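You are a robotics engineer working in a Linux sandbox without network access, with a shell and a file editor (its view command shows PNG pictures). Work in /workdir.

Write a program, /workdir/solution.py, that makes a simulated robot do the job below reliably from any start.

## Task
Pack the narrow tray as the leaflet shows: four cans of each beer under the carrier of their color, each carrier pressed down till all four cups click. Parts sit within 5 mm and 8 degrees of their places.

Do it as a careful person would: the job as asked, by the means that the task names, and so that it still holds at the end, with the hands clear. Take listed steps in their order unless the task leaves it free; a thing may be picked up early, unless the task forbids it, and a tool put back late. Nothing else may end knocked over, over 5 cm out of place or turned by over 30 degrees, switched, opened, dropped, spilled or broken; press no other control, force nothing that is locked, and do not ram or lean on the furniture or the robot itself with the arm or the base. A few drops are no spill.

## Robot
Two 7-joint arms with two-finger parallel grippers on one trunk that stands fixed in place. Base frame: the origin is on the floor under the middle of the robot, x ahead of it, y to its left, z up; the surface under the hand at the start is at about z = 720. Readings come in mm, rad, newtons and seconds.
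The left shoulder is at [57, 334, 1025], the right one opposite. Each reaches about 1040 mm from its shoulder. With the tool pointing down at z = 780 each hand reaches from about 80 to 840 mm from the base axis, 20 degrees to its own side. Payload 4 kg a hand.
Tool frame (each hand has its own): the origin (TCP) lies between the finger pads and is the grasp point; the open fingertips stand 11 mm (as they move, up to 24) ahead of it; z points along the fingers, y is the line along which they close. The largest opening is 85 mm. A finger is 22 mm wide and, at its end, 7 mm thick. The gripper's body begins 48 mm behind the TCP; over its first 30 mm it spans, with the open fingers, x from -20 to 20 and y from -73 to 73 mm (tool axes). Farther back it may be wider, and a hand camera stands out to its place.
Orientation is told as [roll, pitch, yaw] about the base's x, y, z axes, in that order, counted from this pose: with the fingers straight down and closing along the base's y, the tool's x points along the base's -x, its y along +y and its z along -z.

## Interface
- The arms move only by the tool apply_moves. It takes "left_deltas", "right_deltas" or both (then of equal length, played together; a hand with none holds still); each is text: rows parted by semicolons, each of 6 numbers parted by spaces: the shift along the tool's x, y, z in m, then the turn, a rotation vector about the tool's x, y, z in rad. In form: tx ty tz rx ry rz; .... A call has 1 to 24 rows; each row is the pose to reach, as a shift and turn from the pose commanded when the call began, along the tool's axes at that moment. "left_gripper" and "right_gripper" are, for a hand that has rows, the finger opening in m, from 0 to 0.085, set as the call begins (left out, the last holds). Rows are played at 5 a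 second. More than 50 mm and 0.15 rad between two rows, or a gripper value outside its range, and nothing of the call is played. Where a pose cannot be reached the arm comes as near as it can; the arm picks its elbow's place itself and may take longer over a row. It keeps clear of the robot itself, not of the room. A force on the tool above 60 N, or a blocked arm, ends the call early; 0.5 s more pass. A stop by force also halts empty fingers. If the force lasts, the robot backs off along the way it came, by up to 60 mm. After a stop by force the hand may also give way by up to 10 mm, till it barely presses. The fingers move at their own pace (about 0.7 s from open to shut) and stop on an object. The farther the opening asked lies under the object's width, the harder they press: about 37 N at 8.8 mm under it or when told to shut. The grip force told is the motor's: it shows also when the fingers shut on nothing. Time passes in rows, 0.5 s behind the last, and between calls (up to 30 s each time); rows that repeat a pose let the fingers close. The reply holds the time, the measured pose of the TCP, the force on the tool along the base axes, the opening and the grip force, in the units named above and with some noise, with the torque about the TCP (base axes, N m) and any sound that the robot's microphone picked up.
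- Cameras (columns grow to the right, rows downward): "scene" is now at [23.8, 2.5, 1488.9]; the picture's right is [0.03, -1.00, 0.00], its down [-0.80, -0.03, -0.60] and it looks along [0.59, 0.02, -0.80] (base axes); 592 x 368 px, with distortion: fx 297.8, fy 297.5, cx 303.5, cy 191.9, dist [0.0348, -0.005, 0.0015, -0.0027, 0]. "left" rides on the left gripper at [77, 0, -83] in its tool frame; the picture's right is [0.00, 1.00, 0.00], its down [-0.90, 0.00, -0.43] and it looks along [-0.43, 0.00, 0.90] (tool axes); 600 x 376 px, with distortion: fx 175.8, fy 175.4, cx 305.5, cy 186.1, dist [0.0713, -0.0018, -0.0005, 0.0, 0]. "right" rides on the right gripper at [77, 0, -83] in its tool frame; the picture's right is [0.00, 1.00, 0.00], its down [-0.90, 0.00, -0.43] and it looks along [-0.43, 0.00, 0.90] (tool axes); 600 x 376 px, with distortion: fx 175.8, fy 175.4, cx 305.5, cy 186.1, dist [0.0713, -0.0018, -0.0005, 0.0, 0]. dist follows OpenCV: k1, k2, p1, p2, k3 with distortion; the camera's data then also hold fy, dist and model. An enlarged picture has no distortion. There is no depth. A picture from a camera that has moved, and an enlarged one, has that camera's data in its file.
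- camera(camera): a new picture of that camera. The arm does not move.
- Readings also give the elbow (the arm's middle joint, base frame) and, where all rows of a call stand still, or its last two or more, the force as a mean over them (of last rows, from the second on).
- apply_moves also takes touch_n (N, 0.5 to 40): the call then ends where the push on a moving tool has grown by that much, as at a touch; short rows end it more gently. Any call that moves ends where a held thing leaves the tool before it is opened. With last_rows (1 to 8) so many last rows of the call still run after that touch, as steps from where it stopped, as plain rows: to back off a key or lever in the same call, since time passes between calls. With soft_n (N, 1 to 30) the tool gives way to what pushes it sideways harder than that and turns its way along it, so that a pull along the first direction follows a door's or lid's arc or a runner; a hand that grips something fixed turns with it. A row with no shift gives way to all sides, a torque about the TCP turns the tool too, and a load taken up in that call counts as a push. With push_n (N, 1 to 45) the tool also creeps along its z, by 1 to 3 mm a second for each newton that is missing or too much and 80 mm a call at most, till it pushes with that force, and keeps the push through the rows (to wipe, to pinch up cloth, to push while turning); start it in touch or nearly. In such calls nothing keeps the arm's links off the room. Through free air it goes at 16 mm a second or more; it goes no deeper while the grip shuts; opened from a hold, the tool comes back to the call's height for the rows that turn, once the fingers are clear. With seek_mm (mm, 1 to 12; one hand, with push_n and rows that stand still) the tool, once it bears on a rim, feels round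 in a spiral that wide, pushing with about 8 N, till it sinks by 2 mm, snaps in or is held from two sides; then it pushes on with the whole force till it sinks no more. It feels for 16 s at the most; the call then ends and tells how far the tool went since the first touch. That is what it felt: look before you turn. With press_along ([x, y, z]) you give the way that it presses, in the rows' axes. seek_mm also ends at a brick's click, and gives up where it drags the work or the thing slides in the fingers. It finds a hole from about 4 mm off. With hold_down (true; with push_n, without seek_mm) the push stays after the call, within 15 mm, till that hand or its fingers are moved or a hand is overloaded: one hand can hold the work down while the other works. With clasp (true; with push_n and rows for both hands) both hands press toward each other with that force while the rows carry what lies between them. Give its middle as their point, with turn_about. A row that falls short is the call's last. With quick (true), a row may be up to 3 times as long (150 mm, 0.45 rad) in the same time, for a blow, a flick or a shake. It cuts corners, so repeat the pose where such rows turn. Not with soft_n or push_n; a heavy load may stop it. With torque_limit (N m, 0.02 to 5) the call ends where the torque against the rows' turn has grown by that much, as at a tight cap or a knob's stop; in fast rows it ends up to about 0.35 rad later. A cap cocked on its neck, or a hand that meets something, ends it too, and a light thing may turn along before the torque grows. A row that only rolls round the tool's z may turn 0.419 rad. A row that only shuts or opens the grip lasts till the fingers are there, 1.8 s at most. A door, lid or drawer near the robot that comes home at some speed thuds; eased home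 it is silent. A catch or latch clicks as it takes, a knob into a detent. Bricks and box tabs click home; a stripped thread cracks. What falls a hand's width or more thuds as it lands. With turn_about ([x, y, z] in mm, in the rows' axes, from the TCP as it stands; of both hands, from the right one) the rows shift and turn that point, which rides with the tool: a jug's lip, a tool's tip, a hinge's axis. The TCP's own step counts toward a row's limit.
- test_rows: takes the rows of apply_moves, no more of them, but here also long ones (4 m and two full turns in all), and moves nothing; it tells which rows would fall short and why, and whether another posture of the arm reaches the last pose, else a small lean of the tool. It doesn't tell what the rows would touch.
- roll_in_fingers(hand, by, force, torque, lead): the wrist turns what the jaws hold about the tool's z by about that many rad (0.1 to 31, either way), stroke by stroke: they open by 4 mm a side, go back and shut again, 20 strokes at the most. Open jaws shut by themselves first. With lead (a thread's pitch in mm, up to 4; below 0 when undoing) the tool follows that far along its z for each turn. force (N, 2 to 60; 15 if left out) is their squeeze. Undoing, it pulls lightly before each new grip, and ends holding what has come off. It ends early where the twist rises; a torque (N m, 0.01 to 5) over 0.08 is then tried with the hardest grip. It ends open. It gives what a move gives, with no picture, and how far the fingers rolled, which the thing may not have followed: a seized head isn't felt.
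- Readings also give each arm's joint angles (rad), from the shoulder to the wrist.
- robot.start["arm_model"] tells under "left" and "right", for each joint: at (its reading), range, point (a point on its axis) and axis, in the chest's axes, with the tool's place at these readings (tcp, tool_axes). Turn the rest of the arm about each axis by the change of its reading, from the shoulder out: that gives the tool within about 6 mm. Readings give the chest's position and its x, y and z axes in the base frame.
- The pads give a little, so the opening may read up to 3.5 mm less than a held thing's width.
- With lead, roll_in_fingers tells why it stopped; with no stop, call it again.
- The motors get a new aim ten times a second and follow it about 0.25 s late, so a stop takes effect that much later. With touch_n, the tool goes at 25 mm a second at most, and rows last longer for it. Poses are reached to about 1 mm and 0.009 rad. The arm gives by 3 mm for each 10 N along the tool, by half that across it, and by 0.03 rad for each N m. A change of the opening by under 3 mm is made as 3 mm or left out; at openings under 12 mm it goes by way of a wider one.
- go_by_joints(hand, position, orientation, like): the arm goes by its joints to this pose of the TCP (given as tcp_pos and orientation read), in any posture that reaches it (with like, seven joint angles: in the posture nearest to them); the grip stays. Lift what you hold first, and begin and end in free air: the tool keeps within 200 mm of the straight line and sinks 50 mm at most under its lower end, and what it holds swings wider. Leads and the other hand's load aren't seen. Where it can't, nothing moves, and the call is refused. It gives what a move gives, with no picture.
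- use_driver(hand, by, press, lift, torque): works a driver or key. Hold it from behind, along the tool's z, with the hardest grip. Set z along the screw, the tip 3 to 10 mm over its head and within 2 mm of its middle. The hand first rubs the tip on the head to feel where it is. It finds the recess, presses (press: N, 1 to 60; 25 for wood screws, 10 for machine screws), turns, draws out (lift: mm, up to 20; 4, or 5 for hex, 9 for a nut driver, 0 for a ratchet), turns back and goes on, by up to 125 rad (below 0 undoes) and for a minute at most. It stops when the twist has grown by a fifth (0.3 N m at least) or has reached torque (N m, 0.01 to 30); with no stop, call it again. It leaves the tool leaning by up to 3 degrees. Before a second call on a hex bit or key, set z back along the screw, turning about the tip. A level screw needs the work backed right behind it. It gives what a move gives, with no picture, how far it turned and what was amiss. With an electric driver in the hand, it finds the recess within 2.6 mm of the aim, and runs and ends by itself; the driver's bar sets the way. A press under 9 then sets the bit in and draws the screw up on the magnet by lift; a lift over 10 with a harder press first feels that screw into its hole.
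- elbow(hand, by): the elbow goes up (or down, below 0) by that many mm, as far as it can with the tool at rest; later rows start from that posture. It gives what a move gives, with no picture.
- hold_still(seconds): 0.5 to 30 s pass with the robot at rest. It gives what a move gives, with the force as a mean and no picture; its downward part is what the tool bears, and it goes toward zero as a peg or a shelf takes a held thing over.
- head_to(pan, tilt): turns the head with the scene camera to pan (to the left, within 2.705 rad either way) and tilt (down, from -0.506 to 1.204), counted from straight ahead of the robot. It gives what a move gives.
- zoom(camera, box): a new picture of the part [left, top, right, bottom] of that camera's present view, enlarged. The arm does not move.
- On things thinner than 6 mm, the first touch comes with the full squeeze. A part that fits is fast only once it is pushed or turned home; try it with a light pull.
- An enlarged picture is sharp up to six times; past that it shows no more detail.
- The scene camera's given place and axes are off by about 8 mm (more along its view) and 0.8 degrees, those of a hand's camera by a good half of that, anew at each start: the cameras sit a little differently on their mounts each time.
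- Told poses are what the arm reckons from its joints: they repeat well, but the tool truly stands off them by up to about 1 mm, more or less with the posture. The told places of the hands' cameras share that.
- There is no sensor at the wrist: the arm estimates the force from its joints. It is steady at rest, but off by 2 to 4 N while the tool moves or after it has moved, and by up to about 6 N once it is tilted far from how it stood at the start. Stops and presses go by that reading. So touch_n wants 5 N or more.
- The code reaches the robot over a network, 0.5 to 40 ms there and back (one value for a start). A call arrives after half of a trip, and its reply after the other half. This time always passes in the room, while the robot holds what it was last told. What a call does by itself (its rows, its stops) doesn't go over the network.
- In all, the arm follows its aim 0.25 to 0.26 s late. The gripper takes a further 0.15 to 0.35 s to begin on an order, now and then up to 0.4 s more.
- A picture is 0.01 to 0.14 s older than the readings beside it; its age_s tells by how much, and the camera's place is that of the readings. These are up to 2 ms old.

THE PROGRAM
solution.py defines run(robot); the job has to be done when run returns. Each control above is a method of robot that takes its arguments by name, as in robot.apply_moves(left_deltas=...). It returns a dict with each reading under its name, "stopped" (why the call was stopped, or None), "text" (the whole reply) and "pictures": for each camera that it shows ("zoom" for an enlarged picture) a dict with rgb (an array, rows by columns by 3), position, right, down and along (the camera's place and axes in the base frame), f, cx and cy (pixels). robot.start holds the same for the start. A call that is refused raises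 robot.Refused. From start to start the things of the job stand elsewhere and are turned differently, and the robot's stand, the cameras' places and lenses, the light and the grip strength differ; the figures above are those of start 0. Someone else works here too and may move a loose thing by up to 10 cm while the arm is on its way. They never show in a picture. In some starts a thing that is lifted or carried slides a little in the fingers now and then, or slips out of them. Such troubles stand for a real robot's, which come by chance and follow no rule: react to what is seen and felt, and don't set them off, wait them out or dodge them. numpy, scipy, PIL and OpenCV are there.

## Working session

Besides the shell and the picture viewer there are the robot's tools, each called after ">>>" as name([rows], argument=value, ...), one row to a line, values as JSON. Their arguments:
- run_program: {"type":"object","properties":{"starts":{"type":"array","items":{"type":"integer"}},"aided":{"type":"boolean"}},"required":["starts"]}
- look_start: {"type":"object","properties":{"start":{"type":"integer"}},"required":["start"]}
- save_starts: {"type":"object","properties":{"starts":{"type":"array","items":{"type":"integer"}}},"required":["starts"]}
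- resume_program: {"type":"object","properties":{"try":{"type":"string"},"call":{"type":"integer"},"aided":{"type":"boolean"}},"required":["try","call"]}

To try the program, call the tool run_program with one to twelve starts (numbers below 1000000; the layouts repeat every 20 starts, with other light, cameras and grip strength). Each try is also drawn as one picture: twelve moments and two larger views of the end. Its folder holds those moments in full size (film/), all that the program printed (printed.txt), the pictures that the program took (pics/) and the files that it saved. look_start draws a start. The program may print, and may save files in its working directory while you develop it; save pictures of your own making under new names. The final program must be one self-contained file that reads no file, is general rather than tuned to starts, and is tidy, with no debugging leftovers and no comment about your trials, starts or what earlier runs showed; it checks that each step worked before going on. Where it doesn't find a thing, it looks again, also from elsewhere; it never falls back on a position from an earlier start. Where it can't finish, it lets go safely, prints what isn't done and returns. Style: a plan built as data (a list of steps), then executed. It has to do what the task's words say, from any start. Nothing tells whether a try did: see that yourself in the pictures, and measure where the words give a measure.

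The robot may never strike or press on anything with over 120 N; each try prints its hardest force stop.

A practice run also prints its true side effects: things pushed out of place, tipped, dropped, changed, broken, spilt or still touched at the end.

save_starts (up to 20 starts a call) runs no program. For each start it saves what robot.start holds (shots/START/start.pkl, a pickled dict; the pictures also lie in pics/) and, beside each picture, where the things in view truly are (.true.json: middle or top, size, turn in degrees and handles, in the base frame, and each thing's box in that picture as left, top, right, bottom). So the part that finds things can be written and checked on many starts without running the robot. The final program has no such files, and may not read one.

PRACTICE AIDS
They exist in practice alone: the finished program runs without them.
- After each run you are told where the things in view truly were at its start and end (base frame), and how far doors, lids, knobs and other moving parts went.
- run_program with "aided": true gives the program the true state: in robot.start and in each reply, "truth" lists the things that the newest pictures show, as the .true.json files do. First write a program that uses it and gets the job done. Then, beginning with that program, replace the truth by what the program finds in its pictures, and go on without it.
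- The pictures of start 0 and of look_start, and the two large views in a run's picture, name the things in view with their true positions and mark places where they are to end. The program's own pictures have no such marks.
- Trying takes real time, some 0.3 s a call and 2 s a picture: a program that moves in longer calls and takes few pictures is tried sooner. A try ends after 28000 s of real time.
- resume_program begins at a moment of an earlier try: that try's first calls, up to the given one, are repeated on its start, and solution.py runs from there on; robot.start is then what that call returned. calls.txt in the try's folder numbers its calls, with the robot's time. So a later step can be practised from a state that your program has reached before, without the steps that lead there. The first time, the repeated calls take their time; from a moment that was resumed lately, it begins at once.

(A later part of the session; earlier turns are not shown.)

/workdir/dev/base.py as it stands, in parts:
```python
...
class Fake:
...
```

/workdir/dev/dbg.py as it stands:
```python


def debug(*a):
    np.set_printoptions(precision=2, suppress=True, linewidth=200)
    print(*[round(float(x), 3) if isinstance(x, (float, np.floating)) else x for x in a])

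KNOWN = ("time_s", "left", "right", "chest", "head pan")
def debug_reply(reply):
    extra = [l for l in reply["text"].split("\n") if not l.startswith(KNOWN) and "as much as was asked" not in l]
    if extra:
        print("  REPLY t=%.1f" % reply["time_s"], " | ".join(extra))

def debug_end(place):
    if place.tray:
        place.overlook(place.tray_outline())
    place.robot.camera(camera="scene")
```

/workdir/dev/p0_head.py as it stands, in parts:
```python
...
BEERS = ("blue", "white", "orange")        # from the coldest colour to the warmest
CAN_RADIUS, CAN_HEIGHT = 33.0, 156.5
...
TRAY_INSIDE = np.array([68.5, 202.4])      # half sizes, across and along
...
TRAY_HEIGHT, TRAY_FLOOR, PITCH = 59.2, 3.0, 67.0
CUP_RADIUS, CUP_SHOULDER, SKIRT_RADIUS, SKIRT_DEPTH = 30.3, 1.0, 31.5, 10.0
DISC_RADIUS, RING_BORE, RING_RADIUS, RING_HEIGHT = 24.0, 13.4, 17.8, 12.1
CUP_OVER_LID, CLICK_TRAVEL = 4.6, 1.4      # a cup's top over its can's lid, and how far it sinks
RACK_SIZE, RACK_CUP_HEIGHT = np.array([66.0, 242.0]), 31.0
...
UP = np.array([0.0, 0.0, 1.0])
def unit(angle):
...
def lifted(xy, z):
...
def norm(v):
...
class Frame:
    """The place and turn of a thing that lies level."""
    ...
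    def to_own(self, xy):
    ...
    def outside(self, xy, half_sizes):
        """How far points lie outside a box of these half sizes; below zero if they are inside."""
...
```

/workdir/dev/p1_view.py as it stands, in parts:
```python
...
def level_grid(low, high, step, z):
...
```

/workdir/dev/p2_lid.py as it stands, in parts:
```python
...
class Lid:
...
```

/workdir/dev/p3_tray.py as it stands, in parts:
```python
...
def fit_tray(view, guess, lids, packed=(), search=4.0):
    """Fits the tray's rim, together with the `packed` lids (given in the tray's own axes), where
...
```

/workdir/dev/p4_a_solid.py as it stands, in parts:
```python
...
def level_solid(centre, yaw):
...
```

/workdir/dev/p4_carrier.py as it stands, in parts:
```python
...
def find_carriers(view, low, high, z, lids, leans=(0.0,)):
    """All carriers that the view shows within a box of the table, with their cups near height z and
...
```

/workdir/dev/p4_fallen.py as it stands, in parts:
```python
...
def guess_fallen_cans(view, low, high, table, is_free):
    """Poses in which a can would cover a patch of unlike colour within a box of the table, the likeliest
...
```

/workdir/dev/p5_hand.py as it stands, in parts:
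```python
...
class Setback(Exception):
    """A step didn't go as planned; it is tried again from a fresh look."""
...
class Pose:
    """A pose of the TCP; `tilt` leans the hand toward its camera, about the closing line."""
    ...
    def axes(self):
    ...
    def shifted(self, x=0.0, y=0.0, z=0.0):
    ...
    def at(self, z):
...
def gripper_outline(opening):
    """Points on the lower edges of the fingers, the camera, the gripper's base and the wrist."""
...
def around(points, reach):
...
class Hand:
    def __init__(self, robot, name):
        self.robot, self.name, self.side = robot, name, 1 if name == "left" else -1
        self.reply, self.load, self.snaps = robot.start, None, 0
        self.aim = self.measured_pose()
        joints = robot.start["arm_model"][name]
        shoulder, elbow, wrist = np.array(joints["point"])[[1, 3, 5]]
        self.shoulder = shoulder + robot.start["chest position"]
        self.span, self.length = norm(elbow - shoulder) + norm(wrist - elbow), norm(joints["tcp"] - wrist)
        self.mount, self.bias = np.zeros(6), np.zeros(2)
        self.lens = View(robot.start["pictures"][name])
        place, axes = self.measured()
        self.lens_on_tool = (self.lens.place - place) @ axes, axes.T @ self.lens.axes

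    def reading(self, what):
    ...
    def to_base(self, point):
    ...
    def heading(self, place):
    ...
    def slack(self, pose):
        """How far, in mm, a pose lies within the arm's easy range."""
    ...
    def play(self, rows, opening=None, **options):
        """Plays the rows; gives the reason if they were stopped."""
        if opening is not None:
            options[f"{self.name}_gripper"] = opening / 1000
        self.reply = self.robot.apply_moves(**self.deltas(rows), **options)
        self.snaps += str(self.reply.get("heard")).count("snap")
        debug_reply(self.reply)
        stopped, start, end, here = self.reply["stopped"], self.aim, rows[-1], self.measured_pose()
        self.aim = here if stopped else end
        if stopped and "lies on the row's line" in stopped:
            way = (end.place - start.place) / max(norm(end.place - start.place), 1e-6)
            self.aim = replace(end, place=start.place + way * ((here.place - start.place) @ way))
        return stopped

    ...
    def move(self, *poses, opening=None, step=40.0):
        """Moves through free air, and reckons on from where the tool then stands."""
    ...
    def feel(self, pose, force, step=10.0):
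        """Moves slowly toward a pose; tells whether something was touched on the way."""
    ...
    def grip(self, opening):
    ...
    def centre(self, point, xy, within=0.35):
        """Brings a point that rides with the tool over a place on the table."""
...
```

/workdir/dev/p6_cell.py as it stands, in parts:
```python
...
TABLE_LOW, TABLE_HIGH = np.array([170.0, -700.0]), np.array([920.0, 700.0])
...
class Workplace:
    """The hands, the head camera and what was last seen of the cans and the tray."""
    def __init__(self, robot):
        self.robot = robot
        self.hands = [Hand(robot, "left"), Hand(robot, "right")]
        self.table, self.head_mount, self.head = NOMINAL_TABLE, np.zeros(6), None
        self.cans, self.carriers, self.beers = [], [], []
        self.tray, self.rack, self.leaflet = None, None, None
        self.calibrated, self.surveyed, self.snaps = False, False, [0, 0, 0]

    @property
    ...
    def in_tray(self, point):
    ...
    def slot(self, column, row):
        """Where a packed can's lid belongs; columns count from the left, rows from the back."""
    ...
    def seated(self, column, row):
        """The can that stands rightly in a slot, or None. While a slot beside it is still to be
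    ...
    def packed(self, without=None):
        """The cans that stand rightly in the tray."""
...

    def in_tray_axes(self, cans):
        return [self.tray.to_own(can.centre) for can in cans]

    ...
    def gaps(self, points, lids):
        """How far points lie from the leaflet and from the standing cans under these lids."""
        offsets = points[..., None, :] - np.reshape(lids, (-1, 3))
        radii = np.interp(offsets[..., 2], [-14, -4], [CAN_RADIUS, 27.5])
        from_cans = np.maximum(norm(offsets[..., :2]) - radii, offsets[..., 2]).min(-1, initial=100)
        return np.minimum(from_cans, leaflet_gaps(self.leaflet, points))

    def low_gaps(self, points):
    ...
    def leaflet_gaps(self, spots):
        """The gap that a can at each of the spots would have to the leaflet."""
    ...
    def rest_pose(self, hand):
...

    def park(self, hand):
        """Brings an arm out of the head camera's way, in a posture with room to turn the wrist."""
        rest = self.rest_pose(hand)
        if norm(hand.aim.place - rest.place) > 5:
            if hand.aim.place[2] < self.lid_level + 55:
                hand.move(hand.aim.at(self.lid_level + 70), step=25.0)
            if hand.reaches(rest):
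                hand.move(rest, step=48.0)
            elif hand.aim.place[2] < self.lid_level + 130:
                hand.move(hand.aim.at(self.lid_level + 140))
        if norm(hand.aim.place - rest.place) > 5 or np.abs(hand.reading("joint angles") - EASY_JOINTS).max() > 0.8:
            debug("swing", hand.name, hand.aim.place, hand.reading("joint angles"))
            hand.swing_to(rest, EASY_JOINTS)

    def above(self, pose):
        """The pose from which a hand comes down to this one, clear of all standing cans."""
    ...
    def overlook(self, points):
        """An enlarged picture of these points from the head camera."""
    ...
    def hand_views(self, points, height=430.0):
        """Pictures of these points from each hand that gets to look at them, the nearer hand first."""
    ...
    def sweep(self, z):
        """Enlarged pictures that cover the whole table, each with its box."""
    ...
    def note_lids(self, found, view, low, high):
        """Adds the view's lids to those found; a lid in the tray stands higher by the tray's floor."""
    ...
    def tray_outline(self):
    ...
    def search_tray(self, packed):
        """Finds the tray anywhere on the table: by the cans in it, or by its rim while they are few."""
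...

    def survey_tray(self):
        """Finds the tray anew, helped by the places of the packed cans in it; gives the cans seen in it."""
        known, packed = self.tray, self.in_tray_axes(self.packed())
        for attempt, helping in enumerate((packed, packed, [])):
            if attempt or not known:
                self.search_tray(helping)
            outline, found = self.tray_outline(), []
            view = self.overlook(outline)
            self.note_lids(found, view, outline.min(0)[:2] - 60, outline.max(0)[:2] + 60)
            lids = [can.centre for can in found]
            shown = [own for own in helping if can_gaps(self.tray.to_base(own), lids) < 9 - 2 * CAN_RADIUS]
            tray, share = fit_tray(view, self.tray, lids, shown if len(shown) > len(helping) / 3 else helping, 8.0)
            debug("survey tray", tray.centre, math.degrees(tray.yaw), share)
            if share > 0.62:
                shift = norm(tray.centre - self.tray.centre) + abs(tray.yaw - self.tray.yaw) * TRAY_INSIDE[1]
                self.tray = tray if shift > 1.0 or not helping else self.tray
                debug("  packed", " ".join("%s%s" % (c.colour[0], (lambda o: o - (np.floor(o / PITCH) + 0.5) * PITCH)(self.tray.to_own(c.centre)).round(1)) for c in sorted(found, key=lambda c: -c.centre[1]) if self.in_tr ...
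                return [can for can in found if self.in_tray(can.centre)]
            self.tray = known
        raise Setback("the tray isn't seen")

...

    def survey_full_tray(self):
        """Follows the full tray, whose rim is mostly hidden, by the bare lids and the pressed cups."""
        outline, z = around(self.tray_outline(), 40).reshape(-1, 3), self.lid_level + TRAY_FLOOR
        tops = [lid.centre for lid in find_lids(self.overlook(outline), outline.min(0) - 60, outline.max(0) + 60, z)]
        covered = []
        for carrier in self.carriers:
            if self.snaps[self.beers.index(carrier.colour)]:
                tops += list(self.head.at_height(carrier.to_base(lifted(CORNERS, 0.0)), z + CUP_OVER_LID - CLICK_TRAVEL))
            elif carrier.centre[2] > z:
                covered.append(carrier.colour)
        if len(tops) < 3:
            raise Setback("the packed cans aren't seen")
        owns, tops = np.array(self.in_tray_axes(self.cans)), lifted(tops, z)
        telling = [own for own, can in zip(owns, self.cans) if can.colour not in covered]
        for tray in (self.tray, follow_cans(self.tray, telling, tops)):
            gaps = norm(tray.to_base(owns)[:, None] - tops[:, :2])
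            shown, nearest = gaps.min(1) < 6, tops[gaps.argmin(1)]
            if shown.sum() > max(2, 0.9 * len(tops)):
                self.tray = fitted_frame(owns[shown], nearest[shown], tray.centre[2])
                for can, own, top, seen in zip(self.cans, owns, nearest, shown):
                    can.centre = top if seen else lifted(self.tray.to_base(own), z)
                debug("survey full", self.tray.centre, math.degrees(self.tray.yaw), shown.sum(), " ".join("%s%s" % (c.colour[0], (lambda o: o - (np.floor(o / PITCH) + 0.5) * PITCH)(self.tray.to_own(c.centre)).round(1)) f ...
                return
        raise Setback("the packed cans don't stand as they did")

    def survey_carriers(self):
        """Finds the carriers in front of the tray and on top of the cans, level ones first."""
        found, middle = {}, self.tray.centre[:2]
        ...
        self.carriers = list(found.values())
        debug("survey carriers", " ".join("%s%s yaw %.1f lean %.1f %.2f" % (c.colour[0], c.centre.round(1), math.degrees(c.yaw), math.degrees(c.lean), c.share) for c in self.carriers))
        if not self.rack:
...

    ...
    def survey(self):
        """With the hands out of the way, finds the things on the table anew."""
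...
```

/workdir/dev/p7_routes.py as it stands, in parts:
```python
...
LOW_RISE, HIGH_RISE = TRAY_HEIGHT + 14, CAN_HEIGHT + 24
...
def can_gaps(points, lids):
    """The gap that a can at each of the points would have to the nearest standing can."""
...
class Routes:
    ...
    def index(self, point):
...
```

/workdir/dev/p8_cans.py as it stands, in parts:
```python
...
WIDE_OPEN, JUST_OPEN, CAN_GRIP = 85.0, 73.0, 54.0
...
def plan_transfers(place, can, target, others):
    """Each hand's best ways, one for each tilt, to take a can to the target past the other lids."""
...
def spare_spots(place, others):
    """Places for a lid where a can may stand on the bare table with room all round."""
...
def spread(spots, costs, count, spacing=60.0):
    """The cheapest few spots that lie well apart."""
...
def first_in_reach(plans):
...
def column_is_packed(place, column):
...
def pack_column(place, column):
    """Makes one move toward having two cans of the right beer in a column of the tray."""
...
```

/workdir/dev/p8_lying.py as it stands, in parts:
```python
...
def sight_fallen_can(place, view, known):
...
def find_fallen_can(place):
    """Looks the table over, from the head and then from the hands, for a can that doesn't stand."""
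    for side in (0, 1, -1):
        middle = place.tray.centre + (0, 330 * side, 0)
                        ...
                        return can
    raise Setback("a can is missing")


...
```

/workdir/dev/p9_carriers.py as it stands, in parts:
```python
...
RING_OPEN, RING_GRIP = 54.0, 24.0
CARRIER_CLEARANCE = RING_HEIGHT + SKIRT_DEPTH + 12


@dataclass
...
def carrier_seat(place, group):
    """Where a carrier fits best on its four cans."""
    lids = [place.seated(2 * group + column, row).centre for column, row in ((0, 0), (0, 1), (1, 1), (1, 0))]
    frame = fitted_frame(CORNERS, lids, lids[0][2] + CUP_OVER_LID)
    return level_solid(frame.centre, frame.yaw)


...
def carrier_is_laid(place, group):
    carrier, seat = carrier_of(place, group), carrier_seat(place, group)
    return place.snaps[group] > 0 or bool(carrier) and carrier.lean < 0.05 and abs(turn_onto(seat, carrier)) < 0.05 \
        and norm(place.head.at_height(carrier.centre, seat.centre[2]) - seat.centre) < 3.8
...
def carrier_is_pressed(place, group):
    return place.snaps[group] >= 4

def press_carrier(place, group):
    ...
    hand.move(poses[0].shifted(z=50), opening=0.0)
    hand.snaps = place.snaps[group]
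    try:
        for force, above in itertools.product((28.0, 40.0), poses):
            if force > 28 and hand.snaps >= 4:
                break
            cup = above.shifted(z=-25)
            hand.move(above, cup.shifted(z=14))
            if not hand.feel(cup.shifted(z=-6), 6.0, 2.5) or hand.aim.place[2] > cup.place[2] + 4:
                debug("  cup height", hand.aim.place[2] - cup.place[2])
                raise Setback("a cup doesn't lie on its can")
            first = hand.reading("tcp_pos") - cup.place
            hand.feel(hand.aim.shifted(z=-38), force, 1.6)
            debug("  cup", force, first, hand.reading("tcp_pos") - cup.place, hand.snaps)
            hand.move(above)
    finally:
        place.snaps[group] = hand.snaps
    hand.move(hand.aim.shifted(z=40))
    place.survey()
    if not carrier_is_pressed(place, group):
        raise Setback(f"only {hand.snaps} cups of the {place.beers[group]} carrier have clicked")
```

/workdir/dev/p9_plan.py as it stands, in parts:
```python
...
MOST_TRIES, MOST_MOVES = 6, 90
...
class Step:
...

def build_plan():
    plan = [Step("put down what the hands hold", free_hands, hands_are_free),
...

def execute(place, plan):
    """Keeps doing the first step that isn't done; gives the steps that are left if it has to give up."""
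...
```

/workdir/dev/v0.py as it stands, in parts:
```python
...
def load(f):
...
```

```bash
cd /workdir/dev; python3 - <<'E'
s=open('p6_cell.py').read()
def rep(a,b):
    global s
    assert s.count(a)==1,(s.count(a),a)
    s=s.replace(a,b)
rep("        self.calibrated, self.surveyed, self.snaps = False, False, [0, 0, 0]\n","        self.calibrated, self.surveyed = False, False\n")
rep('''    def in_tray_axes(self, cans):''','''    def clicks(self, group):
        """How many cups of a group's carrier were heard to click; the carriers go on from left to right."""
        return max(0, sum(hand.clicks for hand in self.hands) - 4 * group)

    def in_tray_axes(self, cans):''')
rep("        return np.minimum(from_cans, leaflet_gaps(self.leaflet, points))\n",
    "        return np.minimum(from_cans, leaflet_gaps(self.leaflet, points)) if self.leaflet else from_cans\n")
a=s.index("    def survey_tray(self):"); b=s.index("    def survey_full_tray(self):")
s=s[:a]+'''    def tray_views(self, packed):
        """Pictures of the tray, each with the packed cans that help to fit it: first of where it lay,
        then of where a search finds it, at last from the hands."""
        known = self.tray
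        if known:
            yield self.overlook(self.tray_outline()), packed
        for helping in (packed, []):
            self.tray = known
            self.search_tray(helping)
            yield self.overlook(self.tray_outline()), helping
        for view in self.hand_views(self.tray_outline()):
            yield view, []

    def survey_tray(self):
        """Finds the tray anew; gives the cans seen in it."""
        known = self.tray
        for view, helping in self.tray_views(self.in_tray_axes(self.packed())):
            outline, found = self.tray_outline(), []
            self.note_lids(found, view, outline.min(0)[:2] - 60, outline.max(0)[:2] + 60)
            lids = [can.centre for can in found]
            shown = [own for own in helping if can_gaps(self.tray.to_base(own), lids) < 9 - 2 * CAN_RADIUS]
            tray, share = fit_tray(view, self.tray, lids, shown if len(shown) > len(helping) / 3 else helping, 8.0)
            debug("survey tray", tray.centre, math.degrees(tray.yaw), share)
            shift = norm(tray.centre - known.centre) + abs(tray.yaw - known.yaw) * TRAY_INSIDE[1] if known else np.inf
            if share > (0.45 if shift < 1.0 else 0.62):
                self.tray = known if shift < 1.0 and helping else tray
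                debug("  packed", " ".join("%s%s" % (c.colour[0], (lambda o: o - (np.floor(o / PITCH) + 0.5) * PITCH)(self.tray.to_own(c.centre)).round(1)) for c in sorted(found, key=lambda c: -c.centre[1]) if self.in_tray(c.centre)))
                return [can for can in found if self.in_tray(can.centre)]
        self.tray = known
        raise Setback("the tray isn't seen")

    def side_views(self):
        """A picture from a hand of each side of the table."""
        for side in (1, -1):
            yield from itertools.islice(self.hand_views(around(self.tray.centre + (0, 330 * side, 0), 500)), 1)

    def can_views(self):
        """Pictures with their boxes: of where loose cans stood, of the whole table, then from the hands."""
        for side in (1, -1):
            loose = [lid for lid in self.lids() if not self.in_tray(lid) and side * self.tray.to_own(lid)[1] > 0]
            if loose:
                points = around(loose, 60).reshape(-1, 3)
                yield self.overlook(points), points.min(0)[:2], points.max(0)[:2]
        yield from self.sweep(self.lid_level)
        for view in self.side_views():
            yield view, view.place[:2] - 350, view.place[:2] + 350

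    def survey_cans(self):
        found, views = self.survey_tray(), self.can_views()
        while len(found) < 12 and (sighting := next(views, None)):
            self.note_lids(found, *sighting)
        self.cans = found
        debug("survey cans", len(found), " ".join("%s%s" % (c.colour[0], c.centre[:2].round()) for c in found if not self.in_tray(c.centre)))

'''+s[b:]
rep("if self.snaps[self.beers.index(carrier.colour)]:","if self.clicks(self.beers.index(carrier.colour)):")
a=s.index("    def survey_carriers(self):"); b=s.index('        debug("survey carriers"')
s=s[:a]+'''    def note_carriers(self, found, sightings):
        """Adds the carriers in pictures with their boxes to those found, level ones first."""
        for leans, sighting in itertools.product(((0.0,), (0.15, 0.3), (0.45, 0.6)), sightings):
            if sum(carrier.share > 0.72 for carrier in found.values()) < 3:
                for carrier in find_carriers(*sighting, self.lids(), leans):
                    found[carrier.colour] = max(carrier, found.get(carrier.colour, carrier), key=lambda fit: fit.share)

    def survey_carriers(self):
        """Finds the carriers in front of the tray and on top of the cans, if need be from the hands."""
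        found, middle = {}, self.tray.centre[:2]
        boxes = [(middle - (350, 400), middle + (-20, 400), self.table + RACK_CUP_HEIGHT)]
        if self.rack:
            boxes += [(middle - (180, 310), middle + (180, 310), self.lid_level + TRAY_FLOOR + CUP_OVER_LID)]
        self.note_carriers(found, [(self.overlook(level_grid(low, high, 20.0, z)), low, high, z) for low, high, z in boxes])
        views = self.hand_views(around(self.tray.centre - (110, 0, 0), 350))
        while len(found) < 3 and (view := next(views, None)):
            self.note_carriers(found, [(view, middle - (350, 450), middle + (180, 450), z) for *_, z in boxes])
        self.carriers = list(found.values())
'''+s[b:]
open('p6_cell.py','w').write(s)

s=open('p5_hand.py').read()
rep("self.reply, self.load, self.snaps = robot.start, None, 0","self.reply, self.load, self.clicks = robot.start, None, 0")
rep("self.snaps += str","self.clicks += str")
open('p5_hand.py','w').write(s)

s=open('p8_lying.py').read()
a=s.index("    for side in (0, 1, -1):"); b=s.index('    raise Setback("a can is missing")')
s=s[:a]+'''    for overview in itertools.chain([place.overlook(around(place.tray.centre, 600))], place.side_views()):
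        for guess in guess_fallen_cans(overview, TABLE_LOW, TABLE_HIGH, place.table, place.shows_bare):
            debug(" fallen guess", overview.place, guess.centre, guess.axes[:, 2], guess.share)
            for view in place.hand_views(around(guess.centre, 160), 350.0):
                can = sight_fallen_can(place, view, guess)
                if can:
                    return can
'''+s[b:]
open('p8_lying.py','w').write(s)

s=open('p9_carriers.py').read()
rep("    lids = [place.seated(2 * group + column, row).centre for column, row in ((0, 0), (0, 1), (1, 1), (1, 0))]\n",
    "    slots = [place.slot(2 * group + column, row) for column, row in ((0, 0), (0, 1), (1, 1), (1, 0))]\n    lids = [min(place.lids(), key=lambda lid: norm(lid - slot)) for slot in slots]\n")
rep("return place.snaps[group] > 0 or","return place.clicks(group) > 0 or")
rep("return place.snaps[group] >= 4","return place.clicks(group) >= 4")
a=s.index("    hand.snaps = place.snaps[group]"); b=s.index("    hand.move(hand.aim.shifted(z=40))\n    place.survey()\n    if not carrier_is_pressed")
s=s[:a]+'''    for force, above in itertools.product((28.0, 40.0), poses):
        if force > 28 and carrier_is_pressed(place, group):
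            break
        cup = above.shifted(z=-25)
        hand.move(above, cup.shifted(z=14))
        if not hand.feel(cup.shifted(z=-6), 6.0, 2.5) or hand.aim.place[2] > cup.place[2] + 4:
            debug("  cup height", hand.aim.place[2] - cup.place[2])
            raise Setback("a cup doesn't lie on its can")
        first = hand.reading("tcp_pos") - cup.place
        hand.feel(hand.aim.shifted(z=-38), force, 1.6)
        debug("  cup", force, first, hand.reading("tcp_pos") - cup.place, place.clicks(group))
        hand.move(above)
'''+s[b:]
rep('f"only {hand.snaps} cups','f"only {place.clicks(group)} cups')
open('p9_carriers.py','w').write(s)
E
grep -h "  cup " ../runs/031_start6[0-3]/printed.txt | head -40; grep -n "snaps" p[0-9]_*.py
```

```text
  cup 28.0 [0.4  0.04 1.16] [ 1.8  -0.26  0.56] 2
  cup 28.0 [0.47 0.26 1.46] [0.47 0.06 0.26] 4
  cup 28.0 [0.15 0.34 0.16] [ 0.15 -0.36 -0.04] 4
  cup 28.0 [ 0.08 -0.09  0.16] [ 0.88 -0.19 -0.14] 4
  cup 28.0 [-0.27  0.37  1.26] [ 0.93 -0.13  0.56] 1
  cup 28.0 [-0.36  0.03  1.46] [ 0.34 -0.67  0.46] 2
  cup 28.0 [ 0.38 -0.36  1.26] [ 1.28 -2.56  0.36] 4
  cup 28.0 [ 0.37 -0.32  0.16] [ 1.57 -0.42  0.16] 4
  cup 28.0 [0.61 0.17 1.36] [0.91 0.77 0.36] 1
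  cup 28.0 [0.2  0.03 1.26] [0.7  0.83 0.16] 2
  cup 28.0 [ 0.54 -0.08  1.16] [ 0.94 -0.88 -0.04] 4
  cup 28.0 [0.25 0.26 0.06] [ 0.95  0.26 -0.44] 4
  cup 28.0 [0.92 0.17 1.24] [0.82 0.17 0.44] 1
  cup 28.0 [-0.12 -0.39  1.44] [ 0.48 -1.39  0.54] 2
  cup 28.0 [ 0.24 -0.13  1.44] [-0.06 -0.73  0.04] 4
  cup 28.0 [-0.62  0.13  0.14] [-0.12 -0.77  0.14] 4
  cup 28.0 [ 1.11 -0.06  1.64] [ 1.51 -0.36  0.84] 1
  cup 28.0 [0.16 0.03 1.34] [ 0.46 -0.47  0.44] 2
  cup 28.0 [ 0.47 -0.73  1.54] [ 0.37 -1.23  0.04] 4
  cup 28.0 [ 0.33 -0.02  0.14] [ 0.43 -0.42  0.04] 4
  cup 28.0 [-0.03  0.7   1.04] [1.17 1.5  0.64] 1
  cup 28.0 [-0.01  0.76  1.34] [0.19 1.26 0.14] 2
  cup 28.0 [0.13 0.08 1.14] [ 0.43 -0.22  1.04] 2
  cup 28.0 [ 0.81 -0.38  1.24] [ 1.31 -0.28  1.14] 2
  cup 40.0 [ 0.67 -0.1   0.14] [1.37 0.3  0.24] 2
  cup 40.0 [-0.21  0.86  0.24] [0.79 1.36 0.14] 2
  cup 40.0 [ 0.23 -0.72  1.04] [ 0.63 -0.62 -0.06] 4
  cup 28.0 [ 0.6  -0.22  0.94] [1.4  0.18 0.34] 1
  cup 28.0 [ 0.49 -0.96  0.94] [ 1.39 -0.66  0.24] 2
  cup 28.0 [0.52 0.13 1.14] [ 0.92 -1.07 -0.26] 4
  cup 28.0 [ 0.63 -0.23 -0.06] [ 0.33 -0.33 -0.16] 4
  cup 28.0 [0.31 0.13 0.84] [1.51 0.33 0.14] 1
  cup 28.0 [ 0.46 -0.37  0.74] [ 0.76  0.73 -0.06] 2
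  cup 28.0 [ 0.26 -0.22  1.04] [ 0.76 -0.22 -0.36] 4
  cup 28.0 [ 0.11  0.08 -0.46] [ 0.61 -0.12 -0.56] 4
  cup 28.0 [0.53 0.08 0.94] [1.73 0.38 0.14] 1
  cup 28.0 [0.26 0.19 0.84] [1.16 0.99 0.14] 2
  cup 28.0 [ 0.25 -0.48  0.74] [ 0.75  0.32 -0.46] 4
  cup 28.0 [-0.18 -0.19 -0.46] [ 0.22  0.01 -0.56] 4
  cup 28.0 [0.06 0.45 1.57] [1.26 0.75 0.67] 1
```

```bash
cd /workdir/dev; for f in ../runs/029_start4*/printed.txt ../runs/031_start6*/printed.txt; do echo $f $(grep "  cup \|^press" $f | awk '{if($1=="press") printf " | "; else printf "%s:%s ", ($2=="28.0"?"a":"B"), $NF}'); done
```

```text
../runs/029_start40/printed.txt
../runs/029_start41/printed.txt | a:1 a:2 a:4 a:4 | a:2 a:2 a:3 a:3 B:3 B:4
../runs/029_start42/printed.txt | a:1 a:2 a:4 a:4 | a:1 a:2 a:4 a:4
../runs/029_start43/printed.txt | a:1 a:2 a:4 a:4 | a:1 a:2 a:4 a:4
../runs/029_start44/printed.txt | a:1 a:2 a:4 a:4 | a:1 a:2 a:4 a:4
../runs/029_start45/printed.txt | a:1 a:2 a:4 a:4 | a:1 a:2 a:2 a:3 B:3 B:3 B:4
../runs/029_start46/printed.txt | a:1 a:2 a:4 a:4
../runs/029_start47/printed.txt | a:1 a:2 a:4 a:4 | a:1 a:2 a:4 a:4
../runs/031_start60/printed.txt | a:2 a:4 a:4 a:4 | a:1 a:2 a:4 a:4 | a:1 a:2 a:4 a:4
../runs/031_start61/printed.txt | a:1 a:2 a:4 a:4 | a:1 a:2 a:4 a:4 | a:1 a:2 a:2 a:2 B:2 B:2 B:4
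../runs/031_start62/printed.txt | a:1 a:2 a:4 a:4 | a:1 a:2 a:4 a:4 | a:1 a:2 a:4 a:4
../runs/031_start63/printed.txt | a:1 a:2 a:4 a:4 | a:1 a:2 a:4 a:4 | a:1 a:2 a:4 a:4
../runs/031_start64/printed.txt
../runs/031_start65/printed.txt | a:1 a:2 a:4 a:4 | a:1 a:2 a:2 a:3 B:3 B:3 B:4 | a:1 a:2 a:4 a:4
../runs/031_start66/printed.txt | a:1 a:2 a:4 a:4 | a:1 a:2 a:2 a:3 B:3 B:3 B:4 | a:1 a:2 a:2 a:3 B:3 B:3 B:4
../runs/031_start67/printed.txt | a:1 a:2 a:4 a:4 | a:1 a:2 a:4 a:4 | a:1 a:2 a:4 a:4
```

```bash
cd /workdir/dev; python3 - <<'E'
def rep(a,b):
    global s
    assert s.count(a)==1,(s.count(a),a)
    s=s.replace(a,b)
s=open('p9_carriers.py').read()
rep('''    for force, above in itertools.product((28.0, 40.0), poses):
        if force > 28 and carrier_is_pressed(place, group):
''','''    for (force, step), above in itertools.product(PRESSES, poses):
        if force > PRESSES[0][0] and carrier_is_pressed(place, group):
''')
rep("hand.feel(hand.aim.shifted(z=-38), force, 1.6)","hand.feel(hand.aim.shifted(z=-38), force, step)")
rep("CARRIER_CLEARANCE = RING_HEIGHT + SKIRT_DEPTH + 12\n","CARRIER_CLEARANCE = RING_HEIGHT + SKIRT_DEPTH + 12\nPRESSES = (28.0, 1.6), (40.0, 1.6), (40.0, 3.2)    # force and mm a row; a faster push ends harder\n")
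open('p9_carriers.py','w').write(s)

s=open('p9_plan.py').read()
a=s.index("def execute(place, plan):")
s=s[:a]+'''def attempt(place, step):
    """Acts on a step once; tells whether that went without a setback."""
    try:
        step.act(place, *step.details)
    except (Setback, place.robot.Refused, ValueError, LookupError) as trouble:
        print(f"Setback while trying to {step.what}: {trouble}")
        debug_trace()
        place.surveyed = False
        return False
    return True


def execute(place, plan):
    """Keeps doing the first step that isn't done; gives the steps that are left if it has to give up."""
    setbacks = [0] * len(plan)
    for move in itertools.count():
        index = next((i for i, step in enumerate(plan) if not step.done(place, *step.details)), len(plan))
        if index == len(plan) or setbacks[index] == MOST_TRIES or move == MOST_MOVES:
            return plan[index:]
        setbacks[index] += not attempt(place, plan[index])


def run(robot):
    place = Workplace(robot)
    left_over = execute(place, build_plan())
    for hand in place.hands:
        left_over += execute(place, [Step(f"get the {hand.name} hand clear", clear_hand, hand_is_clear, (hand,))])
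    for step in left_over:
        print(f"Not done: {step.what}")
    if not left_over:
        print("The tray is packed and all twelve cups have clicked.")
    debug_end(place)
'''
rep('''def build_plan():''','''def hand_is_clear(place, hand):
    return not hand.load and place.is_parked(hand)


def clear_hand(place, hand):
    """Parks a hand; what it still holds is first let down where it is."""
    if hand.load:
        hand.load = None
        hand.feel(hand.aim.at(place.table + RACK_CUP_HEIGHT), 6.0)
        hand.grip(JUST_OPEN)
    place.park(hand)


def build_plan():''')
open('p9_plan.py','w').write(s)

s=open('p6_cell.py').read()
rep('''    def park(self, hand):''','''    def is_parked(self, hand):
        return norm(hand.aim.place - self.rest_pose(hand).place) < 5

    def park(self, hand):''')
rep("        if norm(hand.aim.place - rest.place) > 5:\n","        if not self.is_parked(hand):\n")
rep("if norm(hand.aim.place - rest.place) > 5 or np.abs","if not self.is_parked(hand) or np.abs")
open('p6_cell.py','w').write(s)
open('dbg.py','a').write('''
def debug_trace():
    import sys, traceback
    if not isinstance(sys.exc_info()[1], Setback):
        print("TRACE", traceback.format_exc())
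''')
E
cat p9_plan.py | sed -n 14,50p
```

```text
def hands_are_free(place):
    return not any(hand.load for hand in place.hands)


def free_hands(place):
    """Puts down what a hand still holds after a setback, and opens the fingers."""
    for hand in place.hands:
        width = hand.reading("grip_width")
        if isinstance(hand.load, HeldCan):
            if abs(width - 2 * CAN_RADIUS) < 4:
                put_can_aside(place, hand)
            hand.grip(JUST_OPEN)
        elif hand.load:
            if abs(width - 2 * RING_RADIUS) < 3:
                put_carrier_back(hand)
            hand.grip(RING_OPEN)
        hand.load = None


def hand_is_clear(place, hand):
    return not hand.load and place.is_parked(hand)


def clear_hand(place, hand):
    """Parks a hand; what it still holds is first let down where it is."""
    if hand.load:
        hand.load = None
        hand.feel(hand.aim.at(place.table + RACK_CUP_HEIGHT), 6.0)
        hand.grip(JUST_OPEN)
    place.park(hand)


def build_plan():
    plan = [Step("put down what the hands hold", free_hands, hands_are_free),
            Step("learn how the cameras sit", Workplace.calibrate, lambda place: place.calibrated),
            Step("look the table over", Workplace.survey, lambda place: place.surveyed),
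```

```bash
cd /workdir/dev; grep -h "^LEAFLET" ../runs/04*/printed.txt | sort -u | head -3; for i in 0 1 2 3 4 5 6 7; do grep -m1 "survey carriers" ../runs/031_start6$i/printed.txt | cut -c1-150;  python3 -c "
import pickle;s=pickle.load(open('/workdir/shots/$i/start.pkl','rb'));print(s['chest position'],s['chest axes'][0])"; done
cat > t48.py <<'E'
exec(open('base.py').read()); exec(open('lay.py').read())
import sys
def debug(*a): pass
Hand.reaches=lambda self,*poses: min(map(self.slack,poses))>-8
def random_layout(seed):
    r=np.random.default_rng(seed); p=Workplace(Fake(0))
    c=np.array([r.uniform(460,640),r.uniform(-100,100)]); yaw=math.radians(r.choice([r.uniform(-4,4),r.uniform(-16,16)]))
    p.tray=Frame(lifted(c,p.table+TRAY_HEIGHT),yaw); p.rack=Frame(np.array([c[0]-175-abs(yaw)*120,c[1],p.table+31]),0.0)
    p.leaflet=level_solid([c[0]+r.uniform(120,170)+abs(yaw)*120,c[1]+r.uniform(-110,110),p.table+3],r.uniform(-.1,.1))
    p.beers=list(r.permutation(BEERS))
    for side in (1,-1):
        while True:
            pts=[]
            for k in range(300):
                q=c+[r.uniform(-230,160),side*r.uniform(258,465)]
                if all(norm(q-o)>98 for o in pts) and p.leaflet_gaps(q[None])[0]>8 and p.tray.outside(q,TRAY_INSIDE)>45 and p.rack.outside(q,RACK_SIZE)>38 and q[0]<770: pts.append(q)
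                if len(pts)==6: break
            if len(pts)==6: break
        p.cans+=[Lid(lifted(q,p.lid_level),1,1,col) for q,col in zip(pts,r.permutation(BEERS*2))]
    return p
log=[]
def move_can(place,plans):
    plan=first_in_reach(plans); plan.can.centre=plan.target; log.append(plan)
for seed in range(int(sys.argv[1]),int(sys.argv[2])):
    p=random_layout(seed); log.clear(); t=time.time(); res='ok'
    try:
        for col in range(6):
            while not column_is_packed(p,col):
                pack_column(p,col)
                if len(log)>30: raise Setback('loop')
    except Setback as e: res='FAIL col %d %s'%(col,e)
    print(seed,res,'tray',p.tray.centre[:2].round(),round(math.degrees(p.tray.yaw)),'moves',len(log),'high',sum(q.rise==HIGH_RISE for q in log),'maxtilt',round(max([math.degrees(q.pick.tilt) for q in log],default=0)),'t',round(time.time()-t),flush=True)
E
export OMP_NUM_THREADS=1 OPENBLAS_NUM_THREADS=1; (timeout 540 python3 t48.py 0 30 > /tmp/a.txt 2>&1 & timeout 540 python3 t48.py 30 60 > /tmp/b.txt 2>&1; wait); cat /tmp/a.txt /tmp/b.txt
```

```text
LEAFLET [ 748.4  -196.71  723.63] 6.045 0.863 ['orange', 'blue', 'white']
LEAFLET [ 748.42 -196.74  723.63] 6.057 0.863 ['orange', 'blue', 'white']
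LEAFLET [702.05  26.67 723.1 ] 2.473 0.675 ['orange', 'blue', 'white']
survey carriers b[ 407.  -154.1  748.6] yaw 0.2 lean 0.5 0.86 o[407.9  -0.  749.2] yaw -0.7 lean 0.2 0.86 w[406.1 175.4 750.4] yaw -0.0 lean 0.2 0.94
[-0.1, -0.1, 1024.8] [1.0, 0.0, 0.0]
survey carriers b[ 305.6 -154.7  749.8] yaw 0.4 lean 0.7 0.84 w[304.1 174.9 752.1] yaw -0.1 lean 0.4 0.88 o[306.3  10.4 747.1] yaw 0.3 lean 1.1 0.69
[0.1, -0.1, 1024.8] [1.0, 0.0004, 0.0]
survey carriers w[456.  125.3 749.3] yaw -0.0 lean 0.4 0.85 b[ 457.5 -205.2  747.6] yaw 0.2 lean 0.5 0.85 o[458.8 -45.  745.4] yaw -0.0 lean 0.6 0.76
[0.0, -0.1, 1024.9] [1.0, 0.0004, 0.0]
survey carriers b[304.5 -54.1 751.1] yaw 0.1 lean 0.8 0.87 w[304.7 275.1 751.7] yaw -0.2 lean 0.4 0.90 o[304.8 110.5 751.2] yaw 0.1 lean 0.4 0.76
[-0.0, -0.1, 1024.7] [1.0, 0.0, 0.0]
survey carriers w[404.2  74.5 754.3] yaw -0.0 lean 0.1 0.94 b[ 404.5 -254.4  753.3] yaw -0.0 lean 0.2 0.87 o[406.  -90.3 750.9] yaw 0.3 lean 0.3 0.77
[0.0, -0.1, 1024.6] [1.0, 0.0004, 0.0]
survey carriers b[ 355.1 -203.5  750.9] yaw 0.3 lean 0.6 0.85 w[353.9 126.  751.7] yaw 0.2 lean 0.0 0.89 o[356.7 -38.9 746.8] yaw 0.4 lean 0.6 0.74
[-0.2, -0.0, 1024.9] [1.0, 0.0004, 0.0]
survey carriers w[355.6 125.6 749.5] yaw -0.0 lean 0.2 0.89 b[ 355.7 -203.7  749.4] yaw 0.1 lean 0.4 0.83 o[356.9 -39.1 746.8] yaw 0.1 lean 0.5 0.73
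[-0.0, 0.0, 1024.7] [1.0, 0.0, 0.0]
survey carriers b[ 305.9 -104.5  749.5] yaw 0.3 lean 0.8 0.82 w[303.8 224.5 752.7] yaw 0.1 lean 0.4 0.89 o[319.6  62.9 717. ] yaw 1.6 lean 5.9 0.69
[-0.1, 0.0, 1024.9] [1.0, 0.0004, 0.0]
0 ok tray [575. -46.] -4 moves 12 high 0 maxtilt 20 t 33
1 ok tray [552.  90.] -3 moves 12 high 0 maxtilt 14 t 35
2 ok tray [507. -40.] 3 moves 12 high 0 maxtilt 8 t 35
3 ok tray [475. -53.] 2 moves 12 high 0 maxtilt 0 t 38
4 ok tray [630.   2.] 4 moves 12 high 0 maxtilt 14 t 33
5 ok tray [605.  62.] -7 moves 12 high 0 maxtilt 20 t 31
6 ok tray [557. -31.] -1 moves 12 high 0 maxtilt 8 t 32
7 ok tray [573.  79.] 2 moves 12 high 0 maxtilt 20 t 30
8 ok tray [519.  97.] 9 moves 12 high 0 maxtilt 14 t 33
9 FAIL col 4 no way is found to move the can tray [617. -43.] 9 moves 10 high 0 maxtilt 25 t 77
10 ok tray [632. -58.] -11 moves 12 high 0 maxtilt 25 t 28
11 ok tray [483.  -0.] 1 moves 13 high 0 maxtilt 8 t 96
12 ok tray [505.  89.] -10 moves 12 high 0 maxtilt 8 t 35
30 ok tray [502. -14.] -3 moves 12 high 0 maxtilt 8 t 36
31 ok tray [623. -86.] 1 moves 12 high 0 maxtilt 14 t 31
32 ok tray [489.  14.] -6 moves 12 high 0 maxtilt 8 t 36
33 ok tray [540.  14.] -8 moves 13 high 0 maxtilt 8 t 50
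34 ok tray [461.  74.] -2 moves 12 high 0 maxtilt 0 t 38
35 ok tray [521.  -8.] 3 moves 13 high 0 maxtilt 0 t 92
36 ok tray [493. -20.] -3 moves 12 high 0 maxtilt 14 t 33
37 ok tray [587.  32.] -3 moves 12 high 0 maxtilt 8 t 33
38 ok tray [547. -50.] 2 moves 12 high 0 maxtilt 14 t 34
39 ok tray [550.   8.] -6 moves 12 high 0 maxtilt 20 t 33
40 ok tray [591.  39.] 4 moves 12 high 0 maxtilt 14 t 31
41 ok tray [632.  54.] -3 moves 12 high 0 maxtilt 25 t 29
42 ok tray [599. -12.] 3 moves 12 high 0 maxtilt 25 t 31
```

```bash
cd /workdir/dev; cat > t49.py <<'E'
src=open('t48.py').read().split('for seed in range')[0]; exec(src)
seed=int(sys.argv[1]); p=random_layout(seed)
try:
    for col in range(6):
        while not column_is_packed(p,col): pack_column(p,col); q=log[-1]; print(col,q.hand.name,q.can.colour,q.target[:2],round(q.cost,1),np.degrees([q.pick.yaw,q.drop.yaw,q.pick.tilt]))
except Setback as e: print(e,col)
pickle.dump((p.tray,p.rack,p.leaflet,p.cans,p.beers,col),open('/tmp/fail.pkl','wb'))
print(p.tray,p.leaflet.centre,[ (c.colour,c.centre[:2]) for c in p.cans if not p.in_tray(c.centre)])
for row in (0,1):
  t=p.slot(col,row); print('slot',t,bool(p.seated(col,row)))
  for hand in p.hands:
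    for tilt in (0,8,14,20,25,30,35):
        best=[]
        for yaw in p.tray.yaw+np.radians(np.arange(-180,181,7.5)):
            pose=Pose(t-lifted(7*math.tan(math.radians(tilt))*unit(yaw),18),yaw,math.radians(tilt))
            sl=min(hand.slack(pose),hand.slack(pose.shifted(z=LOW_RISE)))
            pts=pose.place+gripper_outline(JUST_OPEN)@pose.axes.T
            if sl>-15: best.append((round(math.degrees(yaw)),round(sl),round(p.gaps(pts,p.lids()).min())))
        print(hand.name,tilt,[b for b in best if b[2]>-2])
E
python3 t49.py 9
```

```text
0 left orange [523.04 337.36] 39.6 [8.88 8.88 0.  ]
0 left white [623.88 128.03] 2.5 [16.38 -6.12  0.  ]
0 left white [557.69 117.68] 1.5 [ 16.38 -13.62   0.  ]
1 right white [634.23  61.83] 6.9 [-13.62  53.88   8.  ]
1 right white [568.03  51.49] 3.2 [-28.62  53.88   0.  ]
2 left orange [578.37 -14.71] 9.9 [ 23.88 -51.12   8.  ]
2 left orange [644.57  -4.37] 6.5 [  8.88 -36.12   8.  ]
3 right orange [654.92 -70.56] 5.3 [-21.12 -51.12   8.  ]
3 right orange [588.72 -80.91] 2.5 [-21.12 -36.12   0.  ]
4 left blue [ 665.26 -136.76] 65.5 [  8.88 -58.62  25.  ]
no way is found to move the can 4
Frame(centre=array([616.64, -42.64, 779.2 ]), yaw=0.1550042730707225) [801.01  36.65 723.  ] [(np.str_('blue'), array([421.64, 291.98])), (np.str_('blue'), array([ 618.57, -356.  ])), (np.str_('blue'), array([ 648.99, -466.29]))]
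slot [ 665.26 -136.76  879.5 ] True
left 0 []
left 8 []
left 14 [(-66, -11, 4), (-59, -6, 4), (-51, -3, 4), (-44, -1, 0)]
left 20 [(-66, -9, 4), (-59, 17, 4), (-51, 29, 2)]
left 25 [(-66, -9, 4), (-59, 17, 4), (-51, 43, -1)]
left 30 [(-66, -10, 4), (-59, 17, 2)]
left 35 []
right 0 [(-126, 36, 3), (-119, 49, 3), (-111, 49, 3), (-104, 49, 3), (-96, 49, 3), (-89, 49, 4), (-81, 49, 3), (-74, 49, 4), (-66, 49, 4), (-59, 49, 4), (-51, 49, 3), (-44, 49, 4), (-36, 49, 3)]
right 8 [(-126, 15, 1), (-119, 19, 3), (-111, 22, 4), (-104, 27, 4), (-96, 31, 4), (-89, 36, 4), (-81, 42, 4), (-74, 47, 4), (-66, 52, 4), (-59, 58, 4), (-51, 63, 4), (-44, 68, 3), (-36, 73, 1)]
right 14 [(-119, -4, 0), (-111, 3, 4), (-104, 10, 4), (-96, 18, 4), (-89, 27, 4), (-81, 36, 4), (-74, 45, 4), (-66, 55, 4), (-59, 64, 4), (-51, 73, 4), (-44, 82, 0)]
right 20 [(-104, -6, 3), (-96, 5, 3), (-89, 17, 4), (-81, 30, 4), (-74, 43, 4), (-66, 56, 4), (-59, 70, 4), (-51, 83, 2)]
right 25 [(-96, -6, 1), (-89, 9, 3), (-81, 24, 4), (-74, 40, 4), (-66, 57, 4), (-59, 74, 4), (-51, 90, -1)]
right 30 [(-89, 1, 1), (-81, 19, 4), (-74, 38, 4), (-66, 57, 4), (-59, 77, 2)]
right 35 []
slot [ 599.06 -147.1   879.5 ] False
left 0 []
left 8 [(-36, 8, 1)]
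left 14 []
left 20 []
left 25 []
left 30 []
left 35 []
right 0 [(-126, 33, 4), (-36, 111, 4)]
right 8 [(-126, 32, 1), (-36, 134, 1)]
right 14 []
right 20 []
right 25 []
right 30 []
right 35 []
```

```bash
cd /workdir/dev; cat > t50.py <<'E'
src=open('t48.py').read().split('for seed in range')[0]; exec(src)
p=random_layout(9); p.tray,p.rack,p.leaflet,p.cans,p.beers,col=pickle.load(open('/tmp/fail.pkl','rb'))
can=[c for c in p.cans if c.centre[1]>250][0]; others=p.lids(without=can); spots=spare_spots(p,others)
h=p.hands[0]; print(h.span,h.length,h.shoulder)
def reach(hand,q,tilts=(0,14,25)):
    return max(min(hand.slack(pose),hand.slack(pose.shifted(z=LOW_RISE))) for t in tilts for pose in [Pose(q-18*UP,hand.heading(q)+0.1*hand.side,math.radians(t))])
for x in range(900,300,-30):
    row=''
    for y in range(540,-600,-20):
        q=np.array([x,y,p.lid_level]); sp=norm(spots-q).min()<11
        l,r=reach(p.hands[0],q)>0,reach(p.hands[1],q)>0
        ch='B' if l and r else 'L' if l else 'R' if r else '.'
        row+=ch if sp else ch.lower()
    print(x,row)
E
python3 t50.py
```

```text
735.2169300509813 309.5000161550884 [  56.9  334.4 1024.8]
900 .........................................................
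870 ...LLLLLLLLLlllllll.................rrrRRRRRRRRRRRRRR....
840 lllLLLLLLLLLllllllllllll......rrrrrrrrrRRRRRRRRRRRRRRRRRr
810 lllLLLLLLLLLlllllllllllllllbrrrrrrrrrrrRRRRRRRRRRRRRRRRRr
780 lllLLLLLLLLLllllllllllllbbbbbbbrrrrrrrrRrrRRRRRRRRRRRRRRr
750 lllLLLLLLLLLLllllllllbbbbbbbbbbbbrrrrrrrrrRRRRRRRRRRRRRRr
720 lllLLLLLLLLLLllllllbbbbbbbbbbbbbbbbbrrrrrrRRRRRRrrrrrrRRr
690 lllLLLLLLLLLLLLLlbbbbbbbbbbbbbbbbbbbbbrrrrrrrrrrrrrrrrrRr
660 lllLLLLLLLLLLLLLbbbbbbbbbbbbbbbbbbbbbbbrrrrrrrrrrrrrrrrRr
630 lllLLLLLLLLLLLBBbbbbbbbbbbbbbbbbbbbbbbbbbrrrrrrrrrrrrrrRr
600 lllLLLLLLLLLLBBBbbbbbbbbbbbbbbbbbbbbbbbbbbrrrrrrrrrrrrrRr
570 lllLLLLLLLLLBBBBBbbbbbbbbbbbbbbbbbbbbbbbbbbrrrrrrrrrrrRRr
540 lllLLLLLLLLBBBBBBbbbbbbbbbbbbbbbbbbbbbbbbbbbrrrrRRRRRRRRr
510 lllLLLLLLLBBBBBbbbbbbbbbbbbbbbbbbbbbbbbbbbbbBRRRRRRRRRRRr
480 lllLLLLLLBBBBBBbbbbbbbbbbbbbbbbbbbbbbbbbbbbbBBRRRRRRRRRRr
450 lllLLLLLBBBBBBBbbbbbbbbbbbbbbbbbbbbbbbbbbbbbBBBRRRRRRRRRr
420 lllLLLLBBBBBBBBbbbbbbbbbbbbbbbbbbbbbbbbbbbbbBBBBRRRRRRRRr
390 lllLLLBBBBBBBBBbbbbbbbbbbbbbbbbbbbbbbbbbbbbbBBBBBRRRRRRRr
360 llllllbbbbbbbbbbbbbbbbbbbbbbbbbbbbbbbbbbbbbbbbbbbrrrrrrrr
330 lllllbbbbbbbbbbbbbbbbbbbbbbbbbbbbbbbbbbbbbbbbbbbbbrrrrrrr
```

```bash
cd /workdir/dev; cat > t51.py <<'E'
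src=open('t48.py').read().split('for seed in range')[0]; exec(src)
p=random_layout(9); p.tray,p.rack,p.leaflet,p.cans,p.beers,col=pickle.load(open('/tmp/fail.pkl','rb'))
can=[c for c in p.cans if c.centre[1]>250][0]; others=p.lids(without=can); spots=spare_spots(p,others); target=p.slot(4,1)
for spot in spread(spots, norm(spots - target) + 0.5 * norm(spots - can.centre), 12):
    onward = plan_transfers(p, replace(can, centre=spot), target, others); first=plan_transfers(p,can,spot,others)
    print(spot,[(q.hand.name,round(q.cost,1)) for q in onward],[(q.hand.name,round(q.cost,1),round(math.degrees(q.pick.tilt))) for q in first])
E
python3 t51.py
```

```text
[538.04 217.36 876.5 ] [] [('left', np.float64(0.3), 0), ('left', np.float64(1.2), 8), ('left', np.float64(1.8), 14), ('right', np.float64(1.8), 14), ('left', np.float64(2.4), 20), ('right', np.float64(2.5), 20), ('right', np.float64(3.0), 25), ('left', np.float64(3.1), 25), ('right', np.float64(4.9), 8)]
[448.04 262.36 876.5 ] [] [('left', np.float64(0.1), 0), ('left', np.float64(0.9), 8), ('right', np.float64(1.6), 14), ('left', np.float64(1.6), 14), ('right', np.float64(2.2), 20), ('left', np.float64(2.2), 20), ('right', np.float64(2.7), 25), ('left', np.float64(2.8), 25), ('right', np.float64(2.9), 8)]
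[598.04 232.36 876.5 ] [] [('left', np.float64(0.4), 0), ('left', np.float64(1.2), 8), ('left', np.float64(1.9), 14), ('left', np.float64(2.5), 20), ('right', np.float64(3.1), 25), ('left', np.float64(3.1), 25), ('right', np.float64(3.1), 20)]
[508.04 277.36 876.5 ] [] [('left', np.float64(0.2), 0), ('left', np.float64(1.0), 8), ('left', np.float64(1.7), 14), ('right', np.float64(2.3), 20), ('left', np.float64(2.3), 20), ('right', np.float64(2.8), 25), ('left', np.float64(2.9), 25), ('right', np.float64(3.3), 14)]
[388.04 277.36 876.5 ] [] [('left', np.float64(0.1), 0), ('left', np.float64(0.9), 8), ('left', np.float64(1.6), 14), ('right', np.float64(1.6), 14), ('right', np.float64(2.2), 20), ('left', np.float64(2.3), 20), ('right', np.float64(2.5), 8), ('right', np.float64(2.7), 25), ('left', np.float64(3.0), 25)]
[568.04 292.36 876.5 ] [] [('left', np.float64(0.3), 0), ('left', np.float64(1.2), 8), ('left', np.float64(1.8), 14), ('left', np.float64(2.4), 20), ('left', np.float64(3.1), 25), ('right', np.float64(3.2), 25)]
[433.04 322.36 876.5 ] [] [('left', np.float64(0.1), 0), ('left', np.float64(0.9), 8), ('left', np.float64(1.6), 14), ('left', np.float64(2.2), 20), ('right', np.float64(2.2), 20), ('right', np.float64(2.7), 25), ('right', np.float64(2.9), 14), ('left', np.float64(2.9), 25)]
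[ 718.04 -292.64  876.5 ] [('right', np.float64(2.7)), ('right', np.float64(6.3)), ('right', np.float64(8.6))] [('right', np.float64(4.4), 25)]
[673.04 232.36 876.5 ] [] [('left', np.float64(0.5), 0), ('left', np.float64(1.4), 8), ('left', np.float64(2.0), 14), ('left', np.float64(2.7), 20), ('left', np.float64(3.3), 25)]
[ 523.04 -337.64  876.5 ] [('right', np.float64(2.4)), ('right', np.float64(6.0)), ('right', np.float64(8.3))] [('right', np.float64(5.6), 25)]
[ 778.04 -247.64  876.5 ] [('right', np.float64(8.1)), ('right', np.float64(8.7))] [('right', np.float64(4.3), 25)]
[493.04 337.36 876.5 ] [] [('left', np.float64(0.2), 0), ('left', np.float64(1.0), 8), ('left', np.float64(1.7), 14), ('left', np.float64(2.3), 20), ('right', np.float64(2.8), 25), ('left', np.float64(2.9), 25), ('right', np.float64(4.5), 20)]
```

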